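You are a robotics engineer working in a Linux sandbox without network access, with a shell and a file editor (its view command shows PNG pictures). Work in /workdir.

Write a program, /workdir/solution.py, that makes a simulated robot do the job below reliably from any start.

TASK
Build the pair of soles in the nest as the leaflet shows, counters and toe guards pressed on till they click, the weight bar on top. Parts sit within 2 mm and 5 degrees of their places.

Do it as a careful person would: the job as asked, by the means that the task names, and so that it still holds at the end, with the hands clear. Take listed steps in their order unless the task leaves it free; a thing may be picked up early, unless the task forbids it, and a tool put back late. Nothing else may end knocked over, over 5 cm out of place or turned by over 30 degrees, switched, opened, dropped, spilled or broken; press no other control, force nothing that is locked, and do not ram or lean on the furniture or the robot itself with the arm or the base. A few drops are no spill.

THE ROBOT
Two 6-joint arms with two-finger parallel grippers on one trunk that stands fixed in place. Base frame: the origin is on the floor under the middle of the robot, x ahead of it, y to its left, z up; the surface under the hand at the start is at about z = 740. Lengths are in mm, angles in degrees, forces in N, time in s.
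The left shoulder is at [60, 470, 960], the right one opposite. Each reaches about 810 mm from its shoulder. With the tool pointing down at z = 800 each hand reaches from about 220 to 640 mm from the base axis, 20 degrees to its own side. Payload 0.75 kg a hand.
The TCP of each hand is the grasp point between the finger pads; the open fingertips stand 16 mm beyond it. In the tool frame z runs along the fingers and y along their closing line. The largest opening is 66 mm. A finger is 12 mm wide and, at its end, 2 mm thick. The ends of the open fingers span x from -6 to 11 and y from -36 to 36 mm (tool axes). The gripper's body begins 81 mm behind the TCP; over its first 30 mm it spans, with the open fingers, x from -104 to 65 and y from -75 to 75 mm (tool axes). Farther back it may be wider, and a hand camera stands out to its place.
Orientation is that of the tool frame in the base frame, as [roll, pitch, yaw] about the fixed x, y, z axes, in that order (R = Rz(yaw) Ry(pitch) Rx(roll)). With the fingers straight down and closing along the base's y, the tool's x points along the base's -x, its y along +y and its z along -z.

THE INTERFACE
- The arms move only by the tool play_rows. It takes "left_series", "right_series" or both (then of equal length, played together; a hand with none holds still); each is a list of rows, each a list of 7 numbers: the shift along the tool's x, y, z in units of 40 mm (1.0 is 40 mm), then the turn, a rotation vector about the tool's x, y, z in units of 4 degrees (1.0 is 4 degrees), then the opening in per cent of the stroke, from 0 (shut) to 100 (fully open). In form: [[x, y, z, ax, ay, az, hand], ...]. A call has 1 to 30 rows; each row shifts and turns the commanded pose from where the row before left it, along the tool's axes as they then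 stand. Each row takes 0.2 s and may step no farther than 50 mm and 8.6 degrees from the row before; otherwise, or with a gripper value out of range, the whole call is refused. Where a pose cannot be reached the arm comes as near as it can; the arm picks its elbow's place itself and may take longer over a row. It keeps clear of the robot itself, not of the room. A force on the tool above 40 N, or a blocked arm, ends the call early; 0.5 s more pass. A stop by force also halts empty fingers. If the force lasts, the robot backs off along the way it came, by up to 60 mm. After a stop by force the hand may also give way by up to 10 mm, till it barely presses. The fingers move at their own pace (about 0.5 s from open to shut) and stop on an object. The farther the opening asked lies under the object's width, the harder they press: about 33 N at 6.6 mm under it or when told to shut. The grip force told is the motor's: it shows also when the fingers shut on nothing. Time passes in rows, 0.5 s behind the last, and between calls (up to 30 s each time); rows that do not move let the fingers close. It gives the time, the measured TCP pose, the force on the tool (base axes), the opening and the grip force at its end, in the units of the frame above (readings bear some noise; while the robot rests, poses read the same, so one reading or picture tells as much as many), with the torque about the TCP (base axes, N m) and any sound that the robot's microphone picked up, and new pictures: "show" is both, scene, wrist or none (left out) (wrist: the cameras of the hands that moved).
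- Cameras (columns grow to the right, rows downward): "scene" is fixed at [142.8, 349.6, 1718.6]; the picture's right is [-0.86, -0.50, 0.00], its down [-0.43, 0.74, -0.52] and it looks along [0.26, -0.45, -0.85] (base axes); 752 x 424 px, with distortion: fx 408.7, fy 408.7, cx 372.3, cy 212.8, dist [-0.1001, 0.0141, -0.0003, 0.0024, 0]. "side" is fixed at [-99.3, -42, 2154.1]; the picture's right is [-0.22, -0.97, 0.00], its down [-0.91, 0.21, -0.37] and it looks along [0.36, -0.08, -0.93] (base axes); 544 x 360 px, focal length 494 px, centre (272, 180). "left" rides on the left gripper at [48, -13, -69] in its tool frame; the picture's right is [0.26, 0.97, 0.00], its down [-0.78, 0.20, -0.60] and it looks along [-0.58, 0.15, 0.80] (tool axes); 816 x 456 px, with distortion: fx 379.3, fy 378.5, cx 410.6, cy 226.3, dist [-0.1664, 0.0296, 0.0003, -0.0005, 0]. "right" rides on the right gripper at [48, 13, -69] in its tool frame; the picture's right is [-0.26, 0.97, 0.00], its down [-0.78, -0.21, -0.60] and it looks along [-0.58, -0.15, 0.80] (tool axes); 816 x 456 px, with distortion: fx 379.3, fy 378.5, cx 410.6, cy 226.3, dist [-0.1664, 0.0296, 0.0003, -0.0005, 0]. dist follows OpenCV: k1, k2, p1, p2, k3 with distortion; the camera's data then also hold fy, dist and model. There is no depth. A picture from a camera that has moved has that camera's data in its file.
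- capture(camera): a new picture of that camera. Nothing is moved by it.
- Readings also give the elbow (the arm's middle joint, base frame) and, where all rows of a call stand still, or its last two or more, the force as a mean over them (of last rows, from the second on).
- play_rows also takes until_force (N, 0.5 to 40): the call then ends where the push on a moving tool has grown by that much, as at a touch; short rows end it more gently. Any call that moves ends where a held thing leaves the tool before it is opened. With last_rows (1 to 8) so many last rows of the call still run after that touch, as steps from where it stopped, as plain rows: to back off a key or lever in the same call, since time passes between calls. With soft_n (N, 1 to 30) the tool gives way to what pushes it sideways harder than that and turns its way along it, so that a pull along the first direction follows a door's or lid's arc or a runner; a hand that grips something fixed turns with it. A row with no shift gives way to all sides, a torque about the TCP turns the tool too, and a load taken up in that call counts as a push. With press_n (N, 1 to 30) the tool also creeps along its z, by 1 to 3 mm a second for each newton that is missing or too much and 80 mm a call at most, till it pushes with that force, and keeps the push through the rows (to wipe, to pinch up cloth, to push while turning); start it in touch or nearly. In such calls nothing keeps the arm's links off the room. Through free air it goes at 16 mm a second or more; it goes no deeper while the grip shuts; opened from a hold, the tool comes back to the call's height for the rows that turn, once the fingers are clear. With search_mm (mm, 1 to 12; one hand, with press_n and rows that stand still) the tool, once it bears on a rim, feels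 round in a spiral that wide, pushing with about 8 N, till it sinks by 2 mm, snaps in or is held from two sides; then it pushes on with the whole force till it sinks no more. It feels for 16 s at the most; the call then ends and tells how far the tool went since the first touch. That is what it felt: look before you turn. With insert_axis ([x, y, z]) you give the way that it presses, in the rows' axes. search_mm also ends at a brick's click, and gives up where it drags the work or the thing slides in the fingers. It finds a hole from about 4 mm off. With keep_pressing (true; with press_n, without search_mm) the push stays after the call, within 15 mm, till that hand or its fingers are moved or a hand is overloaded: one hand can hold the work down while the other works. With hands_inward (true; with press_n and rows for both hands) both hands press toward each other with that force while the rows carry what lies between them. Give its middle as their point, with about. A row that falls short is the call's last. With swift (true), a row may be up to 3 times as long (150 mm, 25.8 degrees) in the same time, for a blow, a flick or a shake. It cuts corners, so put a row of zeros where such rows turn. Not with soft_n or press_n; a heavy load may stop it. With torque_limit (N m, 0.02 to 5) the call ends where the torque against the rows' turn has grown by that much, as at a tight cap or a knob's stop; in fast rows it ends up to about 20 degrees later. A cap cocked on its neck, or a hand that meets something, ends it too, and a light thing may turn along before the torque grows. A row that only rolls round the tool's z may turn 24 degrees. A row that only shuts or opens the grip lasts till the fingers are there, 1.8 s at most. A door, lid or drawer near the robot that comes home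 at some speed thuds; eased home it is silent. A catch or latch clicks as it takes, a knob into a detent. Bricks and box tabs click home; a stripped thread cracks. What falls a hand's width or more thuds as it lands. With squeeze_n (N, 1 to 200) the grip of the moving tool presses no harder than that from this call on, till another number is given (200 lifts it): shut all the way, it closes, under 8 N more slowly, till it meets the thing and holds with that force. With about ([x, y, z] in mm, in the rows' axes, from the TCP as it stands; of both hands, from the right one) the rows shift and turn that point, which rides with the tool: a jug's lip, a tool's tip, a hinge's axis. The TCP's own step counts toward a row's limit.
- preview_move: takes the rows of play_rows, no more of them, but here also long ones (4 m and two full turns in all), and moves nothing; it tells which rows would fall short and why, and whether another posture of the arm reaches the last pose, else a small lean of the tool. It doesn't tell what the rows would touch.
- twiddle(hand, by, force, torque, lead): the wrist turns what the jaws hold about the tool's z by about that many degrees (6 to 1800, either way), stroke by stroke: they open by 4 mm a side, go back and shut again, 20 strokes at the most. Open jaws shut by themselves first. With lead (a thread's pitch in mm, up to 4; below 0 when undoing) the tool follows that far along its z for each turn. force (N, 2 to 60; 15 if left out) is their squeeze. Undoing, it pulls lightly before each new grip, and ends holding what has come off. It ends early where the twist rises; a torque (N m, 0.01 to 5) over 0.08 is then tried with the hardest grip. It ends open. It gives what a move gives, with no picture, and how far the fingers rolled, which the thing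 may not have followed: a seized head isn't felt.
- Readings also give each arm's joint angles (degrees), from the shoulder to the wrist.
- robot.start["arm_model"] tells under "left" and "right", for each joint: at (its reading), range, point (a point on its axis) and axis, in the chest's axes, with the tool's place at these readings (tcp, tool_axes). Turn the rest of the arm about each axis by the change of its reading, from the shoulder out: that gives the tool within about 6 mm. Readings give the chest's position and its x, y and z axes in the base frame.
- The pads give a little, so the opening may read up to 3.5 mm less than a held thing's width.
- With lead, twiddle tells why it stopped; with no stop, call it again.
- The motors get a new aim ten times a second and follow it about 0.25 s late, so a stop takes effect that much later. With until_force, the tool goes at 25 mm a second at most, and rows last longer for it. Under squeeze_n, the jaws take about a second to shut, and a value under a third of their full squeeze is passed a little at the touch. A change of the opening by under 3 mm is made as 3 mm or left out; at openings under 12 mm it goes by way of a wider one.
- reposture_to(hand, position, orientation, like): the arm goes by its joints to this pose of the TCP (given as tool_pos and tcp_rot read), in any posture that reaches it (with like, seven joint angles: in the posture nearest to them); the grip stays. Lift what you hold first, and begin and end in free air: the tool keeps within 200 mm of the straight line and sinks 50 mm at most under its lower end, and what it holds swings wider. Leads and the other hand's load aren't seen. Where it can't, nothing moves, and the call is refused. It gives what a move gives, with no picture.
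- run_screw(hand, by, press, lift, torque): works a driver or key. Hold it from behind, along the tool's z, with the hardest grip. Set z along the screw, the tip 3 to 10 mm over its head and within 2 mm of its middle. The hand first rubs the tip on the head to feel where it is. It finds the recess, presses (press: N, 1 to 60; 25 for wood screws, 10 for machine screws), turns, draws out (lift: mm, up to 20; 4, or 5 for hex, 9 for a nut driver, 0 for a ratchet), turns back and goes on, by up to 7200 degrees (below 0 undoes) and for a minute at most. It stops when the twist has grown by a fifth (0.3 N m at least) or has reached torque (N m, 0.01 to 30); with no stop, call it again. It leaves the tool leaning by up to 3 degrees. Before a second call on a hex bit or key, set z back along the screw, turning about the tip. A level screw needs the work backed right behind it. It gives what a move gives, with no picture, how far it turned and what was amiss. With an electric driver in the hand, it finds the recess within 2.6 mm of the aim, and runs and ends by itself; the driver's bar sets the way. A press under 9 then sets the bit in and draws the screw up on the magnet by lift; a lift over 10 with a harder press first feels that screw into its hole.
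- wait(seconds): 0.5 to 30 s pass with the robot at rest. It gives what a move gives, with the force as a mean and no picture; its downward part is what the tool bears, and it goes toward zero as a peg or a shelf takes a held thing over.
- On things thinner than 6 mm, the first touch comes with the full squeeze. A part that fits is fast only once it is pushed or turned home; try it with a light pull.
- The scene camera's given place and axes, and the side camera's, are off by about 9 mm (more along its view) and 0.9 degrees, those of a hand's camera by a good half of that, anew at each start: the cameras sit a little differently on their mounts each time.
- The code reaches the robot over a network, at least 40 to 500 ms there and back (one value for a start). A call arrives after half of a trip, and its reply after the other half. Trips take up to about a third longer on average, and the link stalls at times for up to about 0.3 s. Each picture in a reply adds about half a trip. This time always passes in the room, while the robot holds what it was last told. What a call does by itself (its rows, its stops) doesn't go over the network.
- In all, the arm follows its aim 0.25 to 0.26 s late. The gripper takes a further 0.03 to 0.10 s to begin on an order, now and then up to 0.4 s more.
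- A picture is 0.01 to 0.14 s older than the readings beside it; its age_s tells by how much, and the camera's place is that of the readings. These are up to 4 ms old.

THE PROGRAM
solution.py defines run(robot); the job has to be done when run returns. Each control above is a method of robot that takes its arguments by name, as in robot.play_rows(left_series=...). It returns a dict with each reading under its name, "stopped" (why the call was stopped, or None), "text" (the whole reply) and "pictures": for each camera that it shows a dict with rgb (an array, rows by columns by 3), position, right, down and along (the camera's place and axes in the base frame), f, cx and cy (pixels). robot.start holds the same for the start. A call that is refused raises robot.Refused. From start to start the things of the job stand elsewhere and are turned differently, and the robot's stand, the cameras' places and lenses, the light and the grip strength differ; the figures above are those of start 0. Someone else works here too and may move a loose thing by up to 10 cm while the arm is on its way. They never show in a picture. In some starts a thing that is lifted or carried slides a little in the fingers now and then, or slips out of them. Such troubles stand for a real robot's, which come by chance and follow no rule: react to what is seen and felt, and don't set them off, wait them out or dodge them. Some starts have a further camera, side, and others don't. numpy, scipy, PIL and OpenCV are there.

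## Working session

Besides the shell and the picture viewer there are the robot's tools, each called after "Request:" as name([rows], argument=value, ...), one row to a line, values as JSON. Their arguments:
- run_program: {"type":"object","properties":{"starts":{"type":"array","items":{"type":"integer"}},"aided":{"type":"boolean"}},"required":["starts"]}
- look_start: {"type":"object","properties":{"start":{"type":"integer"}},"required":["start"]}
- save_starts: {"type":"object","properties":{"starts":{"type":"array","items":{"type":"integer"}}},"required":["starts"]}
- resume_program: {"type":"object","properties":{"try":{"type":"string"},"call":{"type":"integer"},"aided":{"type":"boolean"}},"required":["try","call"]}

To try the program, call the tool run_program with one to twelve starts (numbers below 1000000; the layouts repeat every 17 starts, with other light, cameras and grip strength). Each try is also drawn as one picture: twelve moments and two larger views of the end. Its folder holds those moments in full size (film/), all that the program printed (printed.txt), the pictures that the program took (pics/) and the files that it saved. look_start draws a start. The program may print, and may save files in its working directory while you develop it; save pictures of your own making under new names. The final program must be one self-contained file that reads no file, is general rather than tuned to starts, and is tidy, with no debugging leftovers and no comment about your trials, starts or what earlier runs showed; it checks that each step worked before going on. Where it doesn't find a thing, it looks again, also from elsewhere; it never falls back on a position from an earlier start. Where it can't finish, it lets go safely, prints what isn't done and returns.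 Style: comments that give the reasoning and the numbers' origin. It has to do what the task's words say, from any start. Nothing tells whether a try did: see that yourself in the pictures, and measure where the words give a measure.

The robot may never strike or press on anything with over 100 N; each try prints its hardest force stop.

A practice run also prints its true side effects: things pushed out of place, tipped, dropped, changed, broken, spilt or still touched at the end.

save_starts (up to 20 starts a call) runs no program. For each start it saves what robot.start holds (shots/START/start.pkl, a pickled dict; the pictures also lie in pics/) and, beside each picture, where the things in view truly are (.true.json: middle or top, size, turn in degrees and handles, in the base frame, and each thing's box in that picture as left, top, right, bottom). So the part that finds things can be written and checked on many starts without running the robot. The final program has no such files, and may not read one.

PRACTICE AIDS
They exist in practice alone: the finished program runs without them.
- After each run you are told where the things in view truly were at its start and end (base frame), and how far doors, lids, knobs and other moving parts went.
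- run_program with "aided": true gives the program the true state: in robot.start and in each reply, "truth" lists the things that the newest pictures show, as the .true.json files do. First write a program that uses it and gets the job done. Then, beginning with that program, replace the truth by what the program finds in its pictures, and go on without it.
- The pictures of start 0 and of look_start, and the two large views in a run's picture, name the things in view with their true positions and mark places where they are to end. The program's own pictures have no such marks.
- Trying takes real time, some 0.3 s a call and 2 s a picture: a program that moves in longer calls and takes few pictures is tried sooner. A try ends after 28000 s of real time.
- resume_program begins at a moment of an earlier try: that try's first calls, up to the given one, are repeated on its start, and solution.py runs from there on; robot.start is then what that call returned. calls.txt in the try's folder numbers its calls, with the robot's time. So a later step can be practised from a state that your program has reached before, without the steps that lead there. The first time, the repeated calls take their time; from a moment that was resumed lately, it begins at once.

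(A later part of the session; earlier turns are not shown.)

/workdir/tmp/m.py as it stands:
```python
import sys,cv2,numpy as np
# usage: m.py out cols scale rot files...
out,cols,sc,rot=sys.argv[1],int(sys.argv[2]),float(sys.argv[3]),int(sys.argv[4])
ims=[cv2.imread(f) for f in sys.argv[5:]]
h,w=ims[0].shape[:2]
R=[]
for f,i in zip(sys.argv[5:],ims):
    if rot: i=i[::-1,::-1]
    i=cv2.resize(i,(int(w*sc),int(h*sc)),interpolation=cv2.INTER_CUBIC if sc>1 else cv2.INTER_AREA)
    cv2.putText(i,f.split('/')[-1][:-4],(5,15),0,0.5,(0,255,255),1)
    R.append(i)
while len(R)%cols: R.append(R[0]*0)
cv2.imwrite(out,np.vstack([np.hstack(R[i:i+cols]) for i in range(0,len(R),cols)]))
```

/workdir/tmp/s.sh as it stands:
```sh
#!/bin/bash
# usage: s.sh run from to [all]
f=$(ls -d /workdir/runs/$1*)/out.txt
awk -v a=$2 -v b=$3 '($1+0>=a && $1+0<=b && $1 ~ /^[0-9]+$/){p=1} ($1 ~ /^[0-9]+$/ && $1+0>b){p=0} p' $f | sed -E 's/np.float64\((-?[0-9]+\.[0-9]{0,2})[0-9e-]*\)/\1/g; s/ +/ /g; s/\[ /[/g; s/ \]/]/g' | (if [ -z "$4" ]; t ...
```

View /workdir/runs/019_start5/film.png

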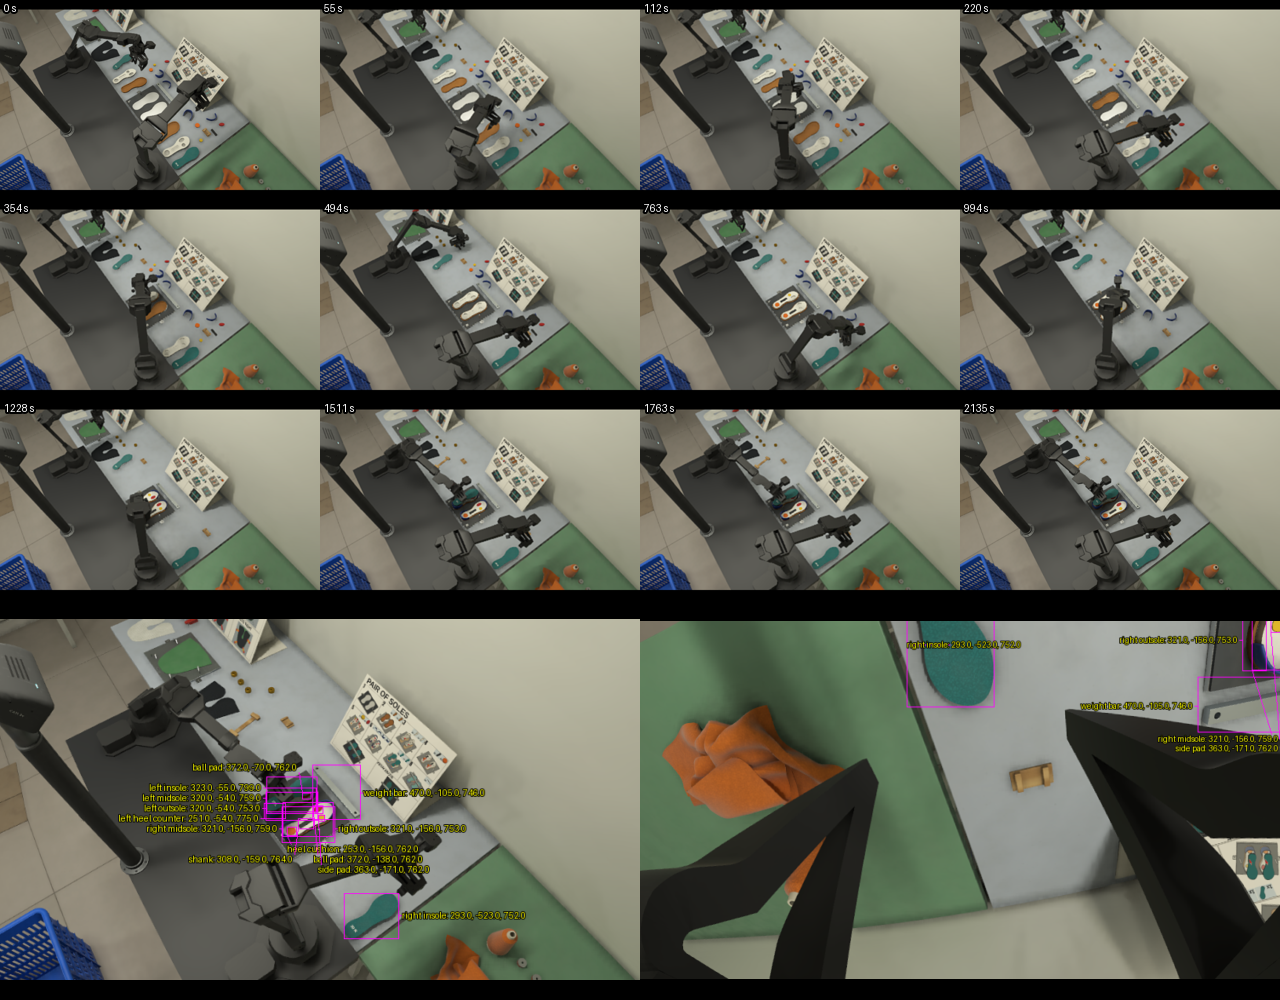

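```bash
cd /workdir && tmp/s.sh 019_start9 150 191 all; tmp/s.sh 019_start13 120 275; ls runs/019_start6/pics | tail -16 | tr '\n' ' '; python tmp/m.py tmp/a.png 2 1 0 runs/019_start6/o/012{3,6}.jpg runs/019_start9/o/01{78,83}.jpg runs/019_start13/o/02{64,38}.jpg
```

```text
 150 437 servo [0.45 -0.23] 0.54 -1.73
 152 440 dip 1.8 0.6
 153 442 dip -0.0 -0.3
 154 444 grip 50.7 52.0 33.1 [-0.56 -0.83 0.4] 0.2
 156 451 held (30, 30) [0.09 0.16 0.05 -0.01 -0.08 0.25] 50.7 [0.17 0.05 0.23 -0.01 -0.06 -0.01]
 156 451 servo [-5.14 -2.59] 5.86 12.71
 157 453 servo [-1.95 -1.49] 2.51 0.16
 158 455 servo [-0.93 -0.09] 0.96 1.13
 159 456 servo [0.28 -0.64] 0.71 1.22
 160 458 servo [-0.27 0.32] 0.42 1.8
 161 458 held (47, 49) [-0.21 0.23 0.11 1.1 -0.11 0.01] 50.7 [0.28 -0.07 0.08 0.05 -0.03 -0.03]
 161 458 servo [0.08 -0.14] 0.17 1.79
 161 458 let go (0.06, 8.78) [0. -0.09 8.62 1.13 -0.06 0.01]
 162 460 opened [-0.29 -0.22 0.56]
 166 476 fill 1.0 0.0
 166 476 fill 1.0 0.0
 166 476 RESULT shank left True
 166 476 shank right [424.69 -365.68 739.66] cost 0.15 right 0.0
 167 481 view (70, 70) [0.11 0.13 -0.02 0.59 0.05 0.07] [424.68 -365.51 739.64]
 168 484 view (70, 70) [0.16 0.04 -0.01 0.36 0.03 0.01] [424.78 -365.37 739.63]
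 168 484 servo [0.18 -0.79] 0.84 -0.48
 170 487 grip 12.9 14.0 33.2 [-0.6 0.16 0.08] 0.9
 172 492 held (41, 43) [0.29 0.22 0.37 1.69 1.74 -0.7] 12.9 [0.08 -0.46 0.21 0.02 -0.09 -0.01]
 172 492 servo [-2.03 -0.52] 2.31 11.04
 173 495 servo [-1.61 -0.06] 1.61 0.67
 174 497 servo [0.49 0.82] 0.99 0.48
 175 498 servo [-0.79 -0.91] 1.23 0.38
 176 500 servo [0.66 0.73] 1.01 0.12
 177 502 servo [-0.02 -0.29] 0.31 -0.04
 178 502 doubt (23, 44)
 178 502 held (43, 43) [-2.66 0.7 3.83 -1.06 2.32 -0.43] 12.9 [0.02 -0.4 0.13 0.03 -0.15 -0.08]
 178 502 servo [2.67 -0.86] 2.86 2.88
 179 505 servo [-0.02 -0.22] 0.24 1.19
 180 505 held (43, 43) [-1.76 0.26 0.73 -0.6 0.06 0.14] 12.9 [0.02 -0.09 0.13 0.07 -0.11 -0.04]
 180 505 servo [1.78 -0.76] 1.98 1.94
 181 508 servo [0.94 -0.62] 1.14 1.85
 182 509 servo [0.03 -0.24] 0.45 1.79
 183 509 doubt (23, 44)
 183 509 held (41, 44) [-2.6 0.49 3.24 -1.29 1.13 -0.02] 12.9 [0.15 -0.24 0.16 0.07 -0.06 -0.05]
 183 509 servo [2.89 -0.54] 3.05 4.79
 184 513 servo [-1.27 -1.72] 2.34 4.98
 185 515 servo [-1.21 -1.27] 1.87 4.77
 186 517 servo [-0.7 -0.97] 1.27 4.43
 187 520 servo [-1. -1.13] 1.52 4.35
 188 522 servo [-1.17 -1.18] 1.73 4.27
 189 524 servo [-1.25 -1.43] 1.9 4.34
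 ## stopped stopped in row 7 (right hand): the force on the tool passed its limit at 40 N (the readings are from after the stop); the commanded pose is now the measured o
 190 526 SETBACK stopped in row 7 (right hand): the force on the tool passed its limit at 40 N (the readings are from after the stop); the commanded pose is now the measu
 191 528 SETBACK there is no room to set it down
 121 355 grip 41.8 41.8 12.3 [-0.75 0.43 0.3] 5.4
 123 360 held (157, 158) [0.11 -0.43 0.44 -0.42 -1.21 -0.54] 41.8 [-0.02 -0.12 0.07 0.01 0.01 0.03]
 131 374 held (158, 158) [0.03 -0.02 0.03 -0.02 0.02 -0.04] 41.8 [-0.03 0.1 0.06 0.02 -0.01 -0.02]
 136 381 held (157, 158) [0.01 -0. 0.01 -0.01 0.01 -0.02] 41.8 [0.04 0.17 -0.13 -0.02 -0.01 0.02]
 136 381 let go (0.85, 7.63) [0.4 0.46 7.32 0.22 0.17 0.06]
 137 383 opened [-0.97 0.2 0.02]
 140 393 after (563, 563) (1.60, 5.73) [-1.39 -0.51 3.25 -2.83 0.95 -0.16] [318.83 45.97 755.58]
 140 393 RESULT midsole left False
 140 393 midsole left [318.83 45.97 755.58] cost 0.0 left 0.0
 141 397 view (245, 245) [-0.08 -0.11 0.03 -0.17 -0.07 -0.01] [318.75 45.86 755.62]
 142 400 view (245, 246) [0.12 0.04 0.03 -0.11 0.01 0.04] [318.87 45.9 755.64]
 144 404 grip 41.9 41.8 12.4 [-0.21 -0.12 0.12] 0.1
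 146 409 held (195, 209) [0.53 -0.47 -0.31 -0.61 0.07 -1.12] 41.6 [0.12 -0.13 -0.19 -0.02 -0.01 -0.03]
 150 415 held (208, 209) [-0.01 -0.02 0.01 -0.02 0.06 -0.] 41.6 [0.06 -0.12 -0.02 0. 0.01 0.03]
 150 415 let go (0.35, 7.60) [-0.1 0.13 7.33 0.08 0.16 -0.03]
 151 417 opened [-0.82 0.37 0.52]
 154 426 after (526, 526) (1.42, 6.54) [-1.34 -0.39 3.46 -4.94 -0.16 -0.] [320.16 46.57 755.64]
 154 426 RESULT midsole left False
 154 426 midsole left [320.16 46.57 755.64] cost 0.0 left 0.0
 155 431 view (166, 166) [0.05 -0.35 0.15 -0.1 0.14 -0.02] [320.21 46.24 755.83]
 156 434 view (164, 169) [0.26 0.02 -0.08 -0.02 0.05 -0.04] [320.47 46.25 755.75]
 158 438 grip 41.8 41.8 12.3 [0.24 -0.35 0.9] 1.0
 160 442 held (161, 164) [0.33 -0.49 1.15 -1.48 -4.8 -0.1] 41.6 [0.08 0.05 0.06 0.04 0.01 0.02]
 166 452 held (157, 164) [0.06 0.03 0.08 0.02 -0.04 0.01] 41.6 [0.13 0.05 0.06 -0.01 -0.03 0.04]
 172 461 held (157, 164) [-0. 0. -0.01 0.04 0.02 -0.02] 41.6 [-0.07 -0.05 0.08 0.02 -0.01 0.01]
 172 461 let go (0.38, 8.86) [-0.17 -0.14 8.35 0.03 0.31 0.19]
 173 463 opened [-0.15 0.26 -0.08]
 176 472 after (566, 566) (0.55, 0.71) [0.31 -0.04 -0.01 1.19 -0.02 -0.25] [320.01 47.86 752.13]
 176 472 RESULT midsole left True
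 176 472 midsole right [280.73 -311.46 739.94] cost 0.02 right 0.0
 179 485 view (166, 166) [-0.38 0.41 -0.01 -0. -0. -0.14] [280.31 -311.09 739.93]
 180 488 view (169, 169) [0.05 -0.33 0.01 0. 0. 0.16] [280.4 -311.42 739.94]
 184 496 grip 41.9 41.8 12.3 [-0.65 0.03 -0.27] 2.8
 186 502 held (151, 157) [0.77 0.28 -0.32 0.03 -0.13 0.1] 41.9 [-0.15 0.75 0.3 0.08 -0.06 0.03]
 193 515 held (149, 157) [-0. 0.04 0.04 0.01 -0.12 0.06] 41.8 [-0.4 0.24 0.49 0.11 -0.07 -0.01]
 193 515 let go (0.20, 8.19) [-0.16 0.45 7.69 -0.19 -0.29 -0.01]
 194 517 opened [-0.71 0.22 -0.02]
 197 527 after (555, 556) (1.68, 5.71) [-0.65 1.61 3.63 2.28 0.78 -0.05] [319. -51.91 756.14]
 197 527 RESULT midsole right False
 197 527 midsole right [319. -51.91 756.14] cost 0.0 right 0.0
 198 532 view (243, 243) [-0.02 0.2 -0.1 0.68 -0. 0.02] [318.98 -51.71 756.06]
 199 534 view (248, 248) [0.09 0.08 -0.03 0.21 -0.02 0.] [319.07 -51.62 756.04]
 201 538 grip 41.6 41.8 12.6 [0.14 -0.12 0.8] 2.7
 203 542 held (212, 213) [-0.33 0.19 -0.1 0.17 -0.38 0.4] 41.5 [0.19 -0.08 -0.04 -0.02 0.05 -0.1]
 207 548 held (213, 213) [-0.02 0.02 0.01 0. 0.04 0.04] 41.5 [0.11 -0.08 0.01 0.04 0. -0.09]
 207 548 let go (0.57, 7.99) [0.13 0.14 7.82 -0.07 0.09 -0.21]
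 208 550 opened [-0.59 0.1 0.91]
 211 560 after (528, 528) (1.97, 3.19) [-1.81 -0.07 1.78 0.35 -0.81 0.26] [319.99 -54.53 754.09]
 211 560 RESULT midsole right False
 211 560 midsole right [319.99 -54.53 754.09] cost 0.0 right 0.0
 212 565 view (167, 167) [0.02 0.27 -0. 0.01 0.04 0.01] [320.01 -54.26 754.1]
 213 568 view (169, 169) [-0.07 -0.01 0.01 0.06 0.07 0.02] [319.95 -54.27 754.11]
 216 578 grip 45.7 41.8 16.0 [-0.43 -1.57 -0.87] 1.7
 216 578 SETBACK the fingers did not find it
 217 579 midsole right [319.95 -54.27 754.11] cost 0.0 right 0.0
 218 582 view (150, 165) [0.67 -0.21 -0.16 -0.23 -0.01 -0.34] [320.62 -54.46 753.94]
 219 584 view (127, 169) [0.04 -0.04 -0.21 -0.26 -0.01 0.01] [320.67 -54.5 753.72]
 221 588 grip 41.6 41.8 12.7 [-0.01 -0.28 0.85] 6.5
 223 593 held (153, 159) [0.54 -0. -0.8 -1.46 -2.56 -0.21] 41.5 [-0.26 0.35 0.4 0.16 -0.05 0.01]
 226 597 held (151, 159) [-0.04 0.03 -0.09 0.04 0.05 0.03] 41.5 [-0.17 0.17 0.46 0.12 -0.1 0.03]
 228 599 held (151, 159) [-0.01 0.01 -0.02 0.02 0.03 0.02] 41.5 [-0.1 0.16 0.41 0.16 -0.05 -0.02]
 228 599 let go (0.33, 8.35) [0.19 0.54 8.25 -0.16 0.02 0.06]
 229 601 opened [0.35 0.06 2.1]
 232 611 after (565, 565) (1.10, 4.29) [0.81 0.15 1.92 -1.72 -1.17 0.4] [321.01 -54.75 754.06]
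 232 611 RESULT midsole right False
 232 611 midsole right [321.01 -54.75 754.06] cost 0.0 right 0.0
 233 616 view (238, 238) [0.1 0.1 0.05 0.12 -0.05 0.01] [321.1 -54.65 754.11]
 234 619 view (246, 246) [-0.07 0.05 0.04 0.01 0. -0.] [321.03 -54.6 754.15]
 236 623 grip 42.0 41.8 12.4 [-0.08 -0.68 0.41] -0.6
 238 627 doubt (19, 217)
 238 627 held (186, 188) [1.34 0.67 5.29 3.72 -12.81 0.69] 42.0 [0.23 0.15 -0.09 0. -0.02 -0.06]
 243 636 held (208, 208) [-0.02 0.06 0.1 -0.05 -0.17 0.16] 41.9 [-0. 0.31 -0.23 0. -0.02 -0.02]
 243 636 let go (0.57, 7.47) [0.23 -0.18 7.14 -0.2 -0.19 -0.02]
 244 639 opened [-2.23 0.17 -4.19]
 247 648 after (511, 511) (0.77, 1.29) [0.73 -0.1 -0.34 -2.59 -0.1 0.06] [321.07 -54.8 751.78]
 247 648 RESULT midsole right True
 247 648 shank left [522.19 280.71 739.46] cost 0.1 left 0.0
 249 658 view (70, 70) [-0.1 -0.08 -0.02 0.27 -0.04 -0.11] [522.32 280.74 739.45]
 250 661 view (69, 70) [-0.1 0.03 0.02 -0.1 0.04 0.01] [522.39 280.66 739.47]
 255 670 grip 12.8 14.0 32.7 [-0.67 -0.28 0.1] 0.0
 257 676 held (42, 42) [1.02 -0.21 -0.18 0.28 0.62 -0.06] 12.8 [-0.08 -0.12 -0.2 -0.08 -0.03 -0.02]
 264 686 doubt (24, 44)
 264 686 held (41, 41) [2.52 1.34 4.87 -1.24 -5.28 1.02] 12.8 [-0.2 -0.06 -0.22 -0.02 0.02 -0.]
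 269 696 held (44, 44) [1.33 0.04 0.61 -0.03 0.96 0.02] 12.8 [0.04 -0.22 -0.1 -0.1 0.03 0.02]
 271 698 held (33, 43) [0.49 0.24 0.69 -0.01 0.22 -0.07] 12.8 [-0.04 -0.31 -0.13 -0.02 -0.04 0.04]
160_left.json 160_left.png 162_left.json 162_left.png 163_left.json 163_left.png 164_left.json 164_left.png 165_left.json 165_left.png 166_left.json 166_left.png 169_left.json 169_left.png 170_left.json 170_left.png 
```

View /workdir/tmp/a.png

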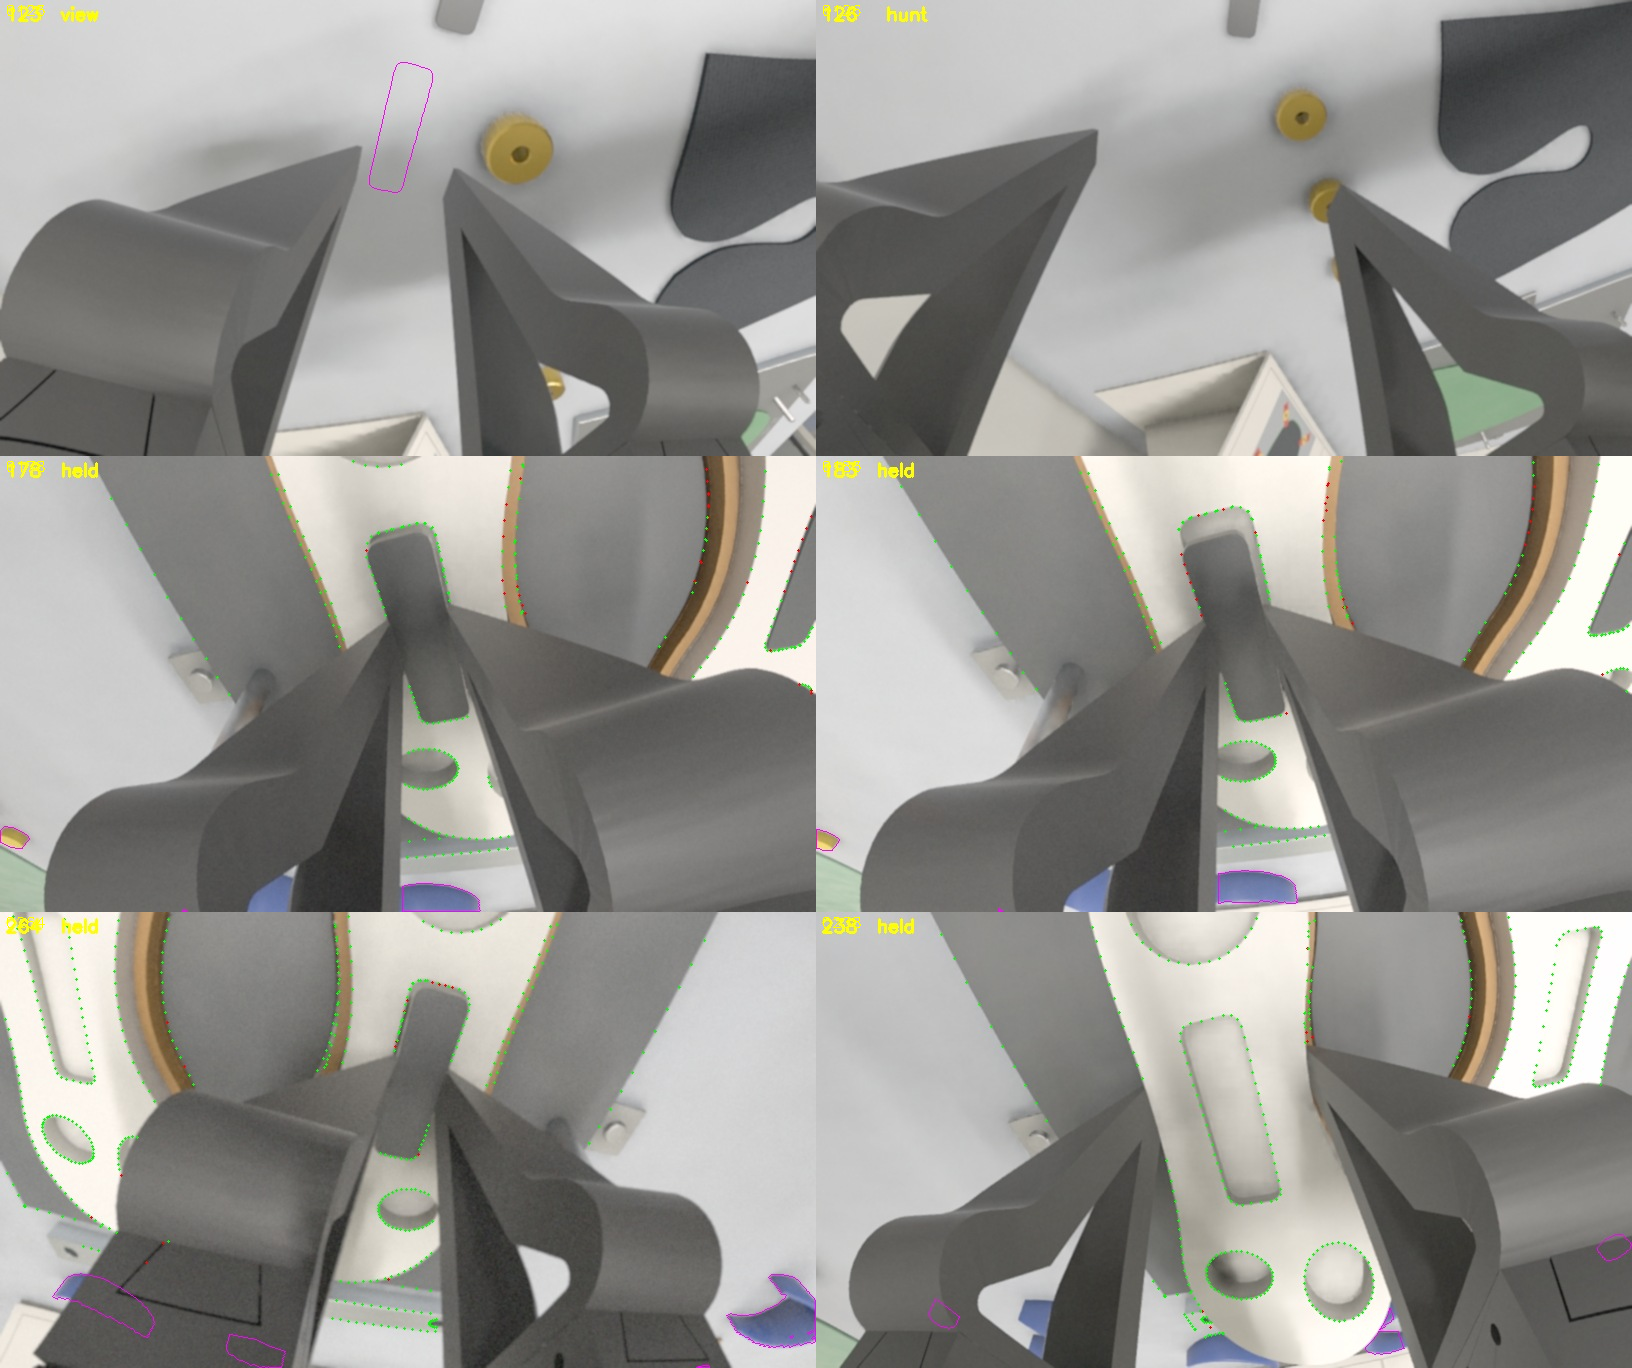

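```bash
cd /workdir && wc -l src/*.py && cat build.py && cat src/a_geom.py src/b_shapes.py
```

```text
   83 src/a_geom.py
  144 src/b_shapes.py
  279 src/c_picture.py
   95 src/d_kin.py
  142 src/e_map.py
  252 src/f_arm.py
  125 src/g_find.py
   91 src/h_room.py
  271 src/i_bench.py
  159 src/j_grasp.py
  313 src/k_job.py
 1954 total
import sys,glob,re
s='\n'.join(open(f).read() for f in sorted(glob.glob('/workdir/src/[a-z]_*.py')))
if len(sys.argv)>1: s=s.replace('def run(robot)','def real_run(robot)')+open('/workdir/tmp/logger.py').read()+open(sys.argv[1]).read()
else: s=re.sub(r'(?m)^ *(note|checkpoint)\(.*\)\n','',s)
open('/workdir/solution.py','w').write(s)
compile(s,'solution.py','exec')
import itertools

import cv2
import numpy as np
from scipy.interpolate import CubicSpline
from scipy.spatial import cKDTree

# ---------------------------------------------------------------- geometry
# Poses are 4x4 matrices in mm. A twist is (shift, rotation vector in radians).

DEG = np.pi / 180
TABLE = 740.0
SIDES = {'left': 1, 'right': -1}  # sign of y on that side


def frame(turn=np.eye(3), at=(0, 0, 0)):
    pose = np.eye(4)
    pose[:3, :3], pose[:3, 3] = turn, at
    return pose


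def rotation(vector):
    return cv2.Rodrigues(np.array(vector, float))[0]


def shift(x=0.0, y=0.0, z=0.0):
    return frame(at=(x, y, z))


def flat(x, y, z, yaw=0.0):
    return frame(rotation([0, 0, yaw]), (x, y, z))


def from_twist(twist):
    return frame(rotation(twist[3:]), twist[:3])


def to_twist(pose):
    turn = pose[:3, :3]
    sine = (turn - turn.T)[[2, 0, 1], [1, 2, 0]] / 2
    if np.trace(turn) > 2.9999:  # Rodrigues rounds tiny angles to zero
        return np.r_[pose[:3, 3], sine]
    return np.r_[pose[:3, 3], cv2.Rodrigues(turn.copy())[0].ravel()]


def inverse(pose):
    return frame(pose[:3, :3].T, -pose[:3, :3].T @ pose[:3, 3])


def apply(pose, points):
    return np.asarray(points, float) @ pose[:3, :3].T + pose[:3, 3]


def adjoint(pose):
    """Carries a twist from the pose's own axes into its parent's."""
    turn = pose[:3, :3]
    return np.block([[turn, np.cross(pose[:3, 3], turn.T).T], [np.zeros((3, 3)), turn]])


def yaw_of(pose):
    return np.arctan2(pose[1, 0], pose[0, 0])


def tilt_of(pose):
    return np.arccos(min(1.0, abs(pose[2, 2])))


def wrap(angle, period=2 * np.pi):
    return (angle + period / 2) % period - period / 2


def norm(vectors):
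    return np.linalg.norm(vectors, axis=-1)


def lift(points, z):
    return np.c_[points, np.broadcast_to(z, len(points))]


def spread(shift_mm, turn_deg):
    """Standard deviations of a twist."""
    return np.r_[np.broadcast_to(shift_mm, 3), np.broadcast_to(turn_deg, 3) * DEG]


# ---------------------------------------------------------------- shapes
# All sizes are measured on the parts from hand-camera pictures. A part's frame has its origin
# in the underside, x toward the toe. Soles are given for the right foot; the left is mirrored.

LAST = np.array([  # outline of the midsole, anticlockwise from the heel
    (-95.6, 1.1), (-93.0, -12.5), (-82.2, -21.2), (-68.5, -24.1), (-54.4, -24.4),
    (-40.3, -24.3), (-26.3, -24.2), (-12.2, -24.9), (1.8, -26.4), (15.7, -28.7), (29.4, -32.0),
    (43.3, -34.2), (57.3, -33.4), (70.8, -29.3), (82.7, -22.0), (91.4, -11.0), (95.5, 2.4),
    (92.5, 15.9), (82.3, 25.4), (69.4, 31.0), (55.6, 33.7), (41.6, 33.8), (27.9, 30.8),
    (14.7, 25.7), (1.8, 20.2), (-12.0, 17.6), (-26.1, 17.7), (-39.9, 20.3), (-53.6, 23.7),
    (-67.6, 25.0), (-81.4, 22.8), (-92.6, 14.6)])
LAST_SPLINE = CubicSpline(np.arange(33), np.vstack([LAST, LAST[:1]]), bc_type='periodic')
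POCKET_Y, PIN_Y, PIN_HEIGHT = 50.4, 112.0, 47.5
POCKET_FLOOR, POCKET_DEPTH, OUTSOLE_FLOOR = TABLE + 8.2, 3.6, 4.0
RECESS = {'heel cushion': (-68.3, 0.7), 'shank': (-13.4, -3.5),
          'ball pad': (50.5, 16.3), 'side pad': (41.4, -15.6)}
# Walls: x of their origin on the sole, their ends along the spline, their heights end to end.
WALLS = {'heel counter': (-70, (-5.01, 3.77), (15.1, 23.9, 30.25, 34.05, 32.0, 24.85, 15.2)),
         'toe guard': (80, (12.29, 19.25), (13.0, 17.2, 19.8, 21.1, 20.2, 17.05, 13.1))}


def last(offset, foot='right', at=np.arange(128) / 4):
    """The midsole's outline grown by offset, at the given places along the spline."""
    along = LAST_SPLINE(at, 1)
    outward = along[:, ::-1] * [1, -1] / norm(along)[:, None]
    return (LAST_SPLINE(at) + outward * np.reshape(offset, (-1, 1))) * [1, -SIDES[foot]]


def oval(a, b, count=40):
    angle = np.linspace(0, 2 * np.pi, count, endpoint=False)
    return np.c_[a * np.cos(angle), b * np.sin(angle)]


def box(a, b, corner, step):
    """A rectangle of half sizes a, b with round corners and a point about every step mm."""
    centres = np.array([(1, 1), (-1, 1), (-1, -1), (1, -1), (1, 1)]) * [a - corner, b - corner]
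    points = []
    for k in range(4):
        angle = (k + np.arange(4) / 3) * np.pi / 2
        arc = corner * np.c_[np.cos(angle), np.sin(angle)]
        count = int(norm(centres[k + 1] - centres[k]) / step) + 2
        points += [centres[k] + arc, np.linspace(*centres[k:k + 2], count)[1:-1] + arc[-1]]
    return np.vstack(points)


class Shape:
    """What is needed to draw a thing, to find its edges and to keep the hand off it.

    slices: level cuts (height, contours, whether it is the top face).
    ribs: rows of cross-sections; the outermost point of each lies on the silhouette.
    rims: the edges of the top face.
    """

    def __init__(self, look, slices, ribs, rims=()):
        self.look, self.slices, self.ribs, self.rims = look, slices, ribs, rims
        self.cloud = np.vstack([lift(c, z) for z, contours, _ in slices for c in contours])
        self.height = self.cloud[:, 2].max()
        self.radius = norm(self.cloud[:, :2]).max()
        self.outline = lift(slices[0][1][0], 0)
        self.by_rims = len(rims) > 0
        rows = [rim[:, None] for rim in rims] or ribs
        most = max(row.shape[1] for row in rows)
        rows = [row[:, np.arange(most) % row.shape[1]] for row in rows]
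        self.edge = np.concatenate(rows)
        along = np.concatenate([np.gradient(row, axis=0, edge_order=2) for row in rows])
        self.along = along / norm(along)[..., None]

    def squashed(self, hand, share):
        """The shape of a soft part that a hand presses to this share of its width."""
        def press(points):
            across = hand[:points.shape[-1], 1]
            return points - ((points - hand[:len(across), 3]) @ across)[..., None] * across * (1 - share)

        return Shape(self.look, [(z, [press(c) for c in contours], top)
                                 for z, contours, top in self.slices],
                     [press(rib) for rib in self.ribs], [press(rim) for rim in self.rims])


def slab(look, outline, height, holes=(), floor=-1.0, by_rims=False):
    """An upright prism with holes that reach down to floor, or right through."""
    levels = np.linspace(0, height, int(height / 1.6) + 2)
    slices = [(z, [outline, *(holes if z > floor else ())], z == height) for z in levels]
    ribs = [np.stack([lift(c, 0), lift(c, height)], 1) for c in slices[0][1]]
    return Shape(look, slices, ribs, [lift(c, height) for c in (outline, *holes) if by_rims])


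def midsole(foot):
    cuts = {'heel cushion': oval(15.6, 15.6), 'shank': box(26.7, 7.75, 3.5, 3),
            'ball pad': oval(18.6, 11.15), 'side pad': oval(11.15, 11.15)}
    holes = [(cuts[kind] + RECESS[kind]) * [1, -SIDES[foot]] for kind in cuts]
    return slab('white', last(0, foot), 14, holes, 6, by_rims=True)


def wall_point(kind, foot, along, across, z):
    """Points of a wall, from 0 to 1 along it and across it; z is a function of its height there."""
    origin, ends, heights = WALLS[kind]
    height = CubicSpline(np.linspace(0, 1, len(heights)), heights)(along)
    return lift(last(1.2 + 3.4 * across, foot, np.interp(along, (0, 1), ends)) - [origin, 0],
                z(height))


def wall(kind, foot):
    """A heel counter or toe guard: 3.4 mm thick, round on top, 1.2 mm clear of the midsole.

    The inner face mirrors the table, so its lower edge can't be seen and is left out.
    """
    along = np.linspace(0, 1, 41)
    section = [(0, 1), (0.22, 0.25), (0.5, 0), (0.78, 0.25), (1, 1), (1, np.inf)]
    ribs = [np.stack([wall_point(kind, foot, along, across, lambda h: np.maximum(h - down, 0))
                      for across, down in section], 1)]
    ribs += [np.stack([wall_point(kind, foot, np.full(6, end), across,
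                                  lambda h: np.linspace(1.5, h[0] - 2, 6)) for across in (0, 1)], 1)
             for end in (0, 1)]
    inner, top, outer = ribs[0][:, 0, :2], ribs[0][:, 2, 2], ribs[0][:, 4, :2]
    slices = [(z, [np.vstack([inner[top >= z], outer[top >= z][::-1]])], False)
              for z in np.linspace(0, top.max() - 0.4, int(top.max() / 1.2))]
    return Shape('blue', slices, ribs)


def nest():
    pockets = [last(5.7, foot) + [0, POCKET_Y * y] for foot, y in SIDES.items()]
    plate = slab('plate', box(115, 129, 0.5, 8), POCKET_DEPTH, pockets)
    pins = [(z, [oval(3.5, 3.5, 10) + [0, y]], False)
            for y in (PIN_Y, -PIN_Y) for z in np.linspace(POCKET_DEPTH + 2, PIN_HEIGHT, 15)]
    return Shape('plate', plate.slices + pins, plate.ribs)


SHAPES = {
    'nest': nest(),
    'weight bar': slab('steel', box(11, 125, 0.5, 5), 12,
                       [oval(4.7, 4.7, 20) + [0, y] for y in (PIN_Y, -PIN_Y)], by_rims=True),
    'shank': slab('black', box(26, 7, 3, 2), 4),
    'heel cushion': slab('orange', oval(15, 15), 8),
    'ball pad': slab('red', oval(18, 10.5), 8),
    'side pad': slab('yellow', oval(10.5, 10.5), 8),
}
for _foot in SIDES:
    SHAPES[_foot + ' outsole'] = slab('tan', last(4.6, _foot), 10, [last(0.7, _foot)],
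                                      OUTSOLE_FLOOR)
    SHAPES[_foot + ' midsole'] = midsole(_foot)
    SHAPES[_foot + ' insole'] = slab('teal', last(-0.75, _foot), 4)

    SHAPES.update({f'{_foot} {kind}': wall(kind, _foot) for kind in WALLS})
```

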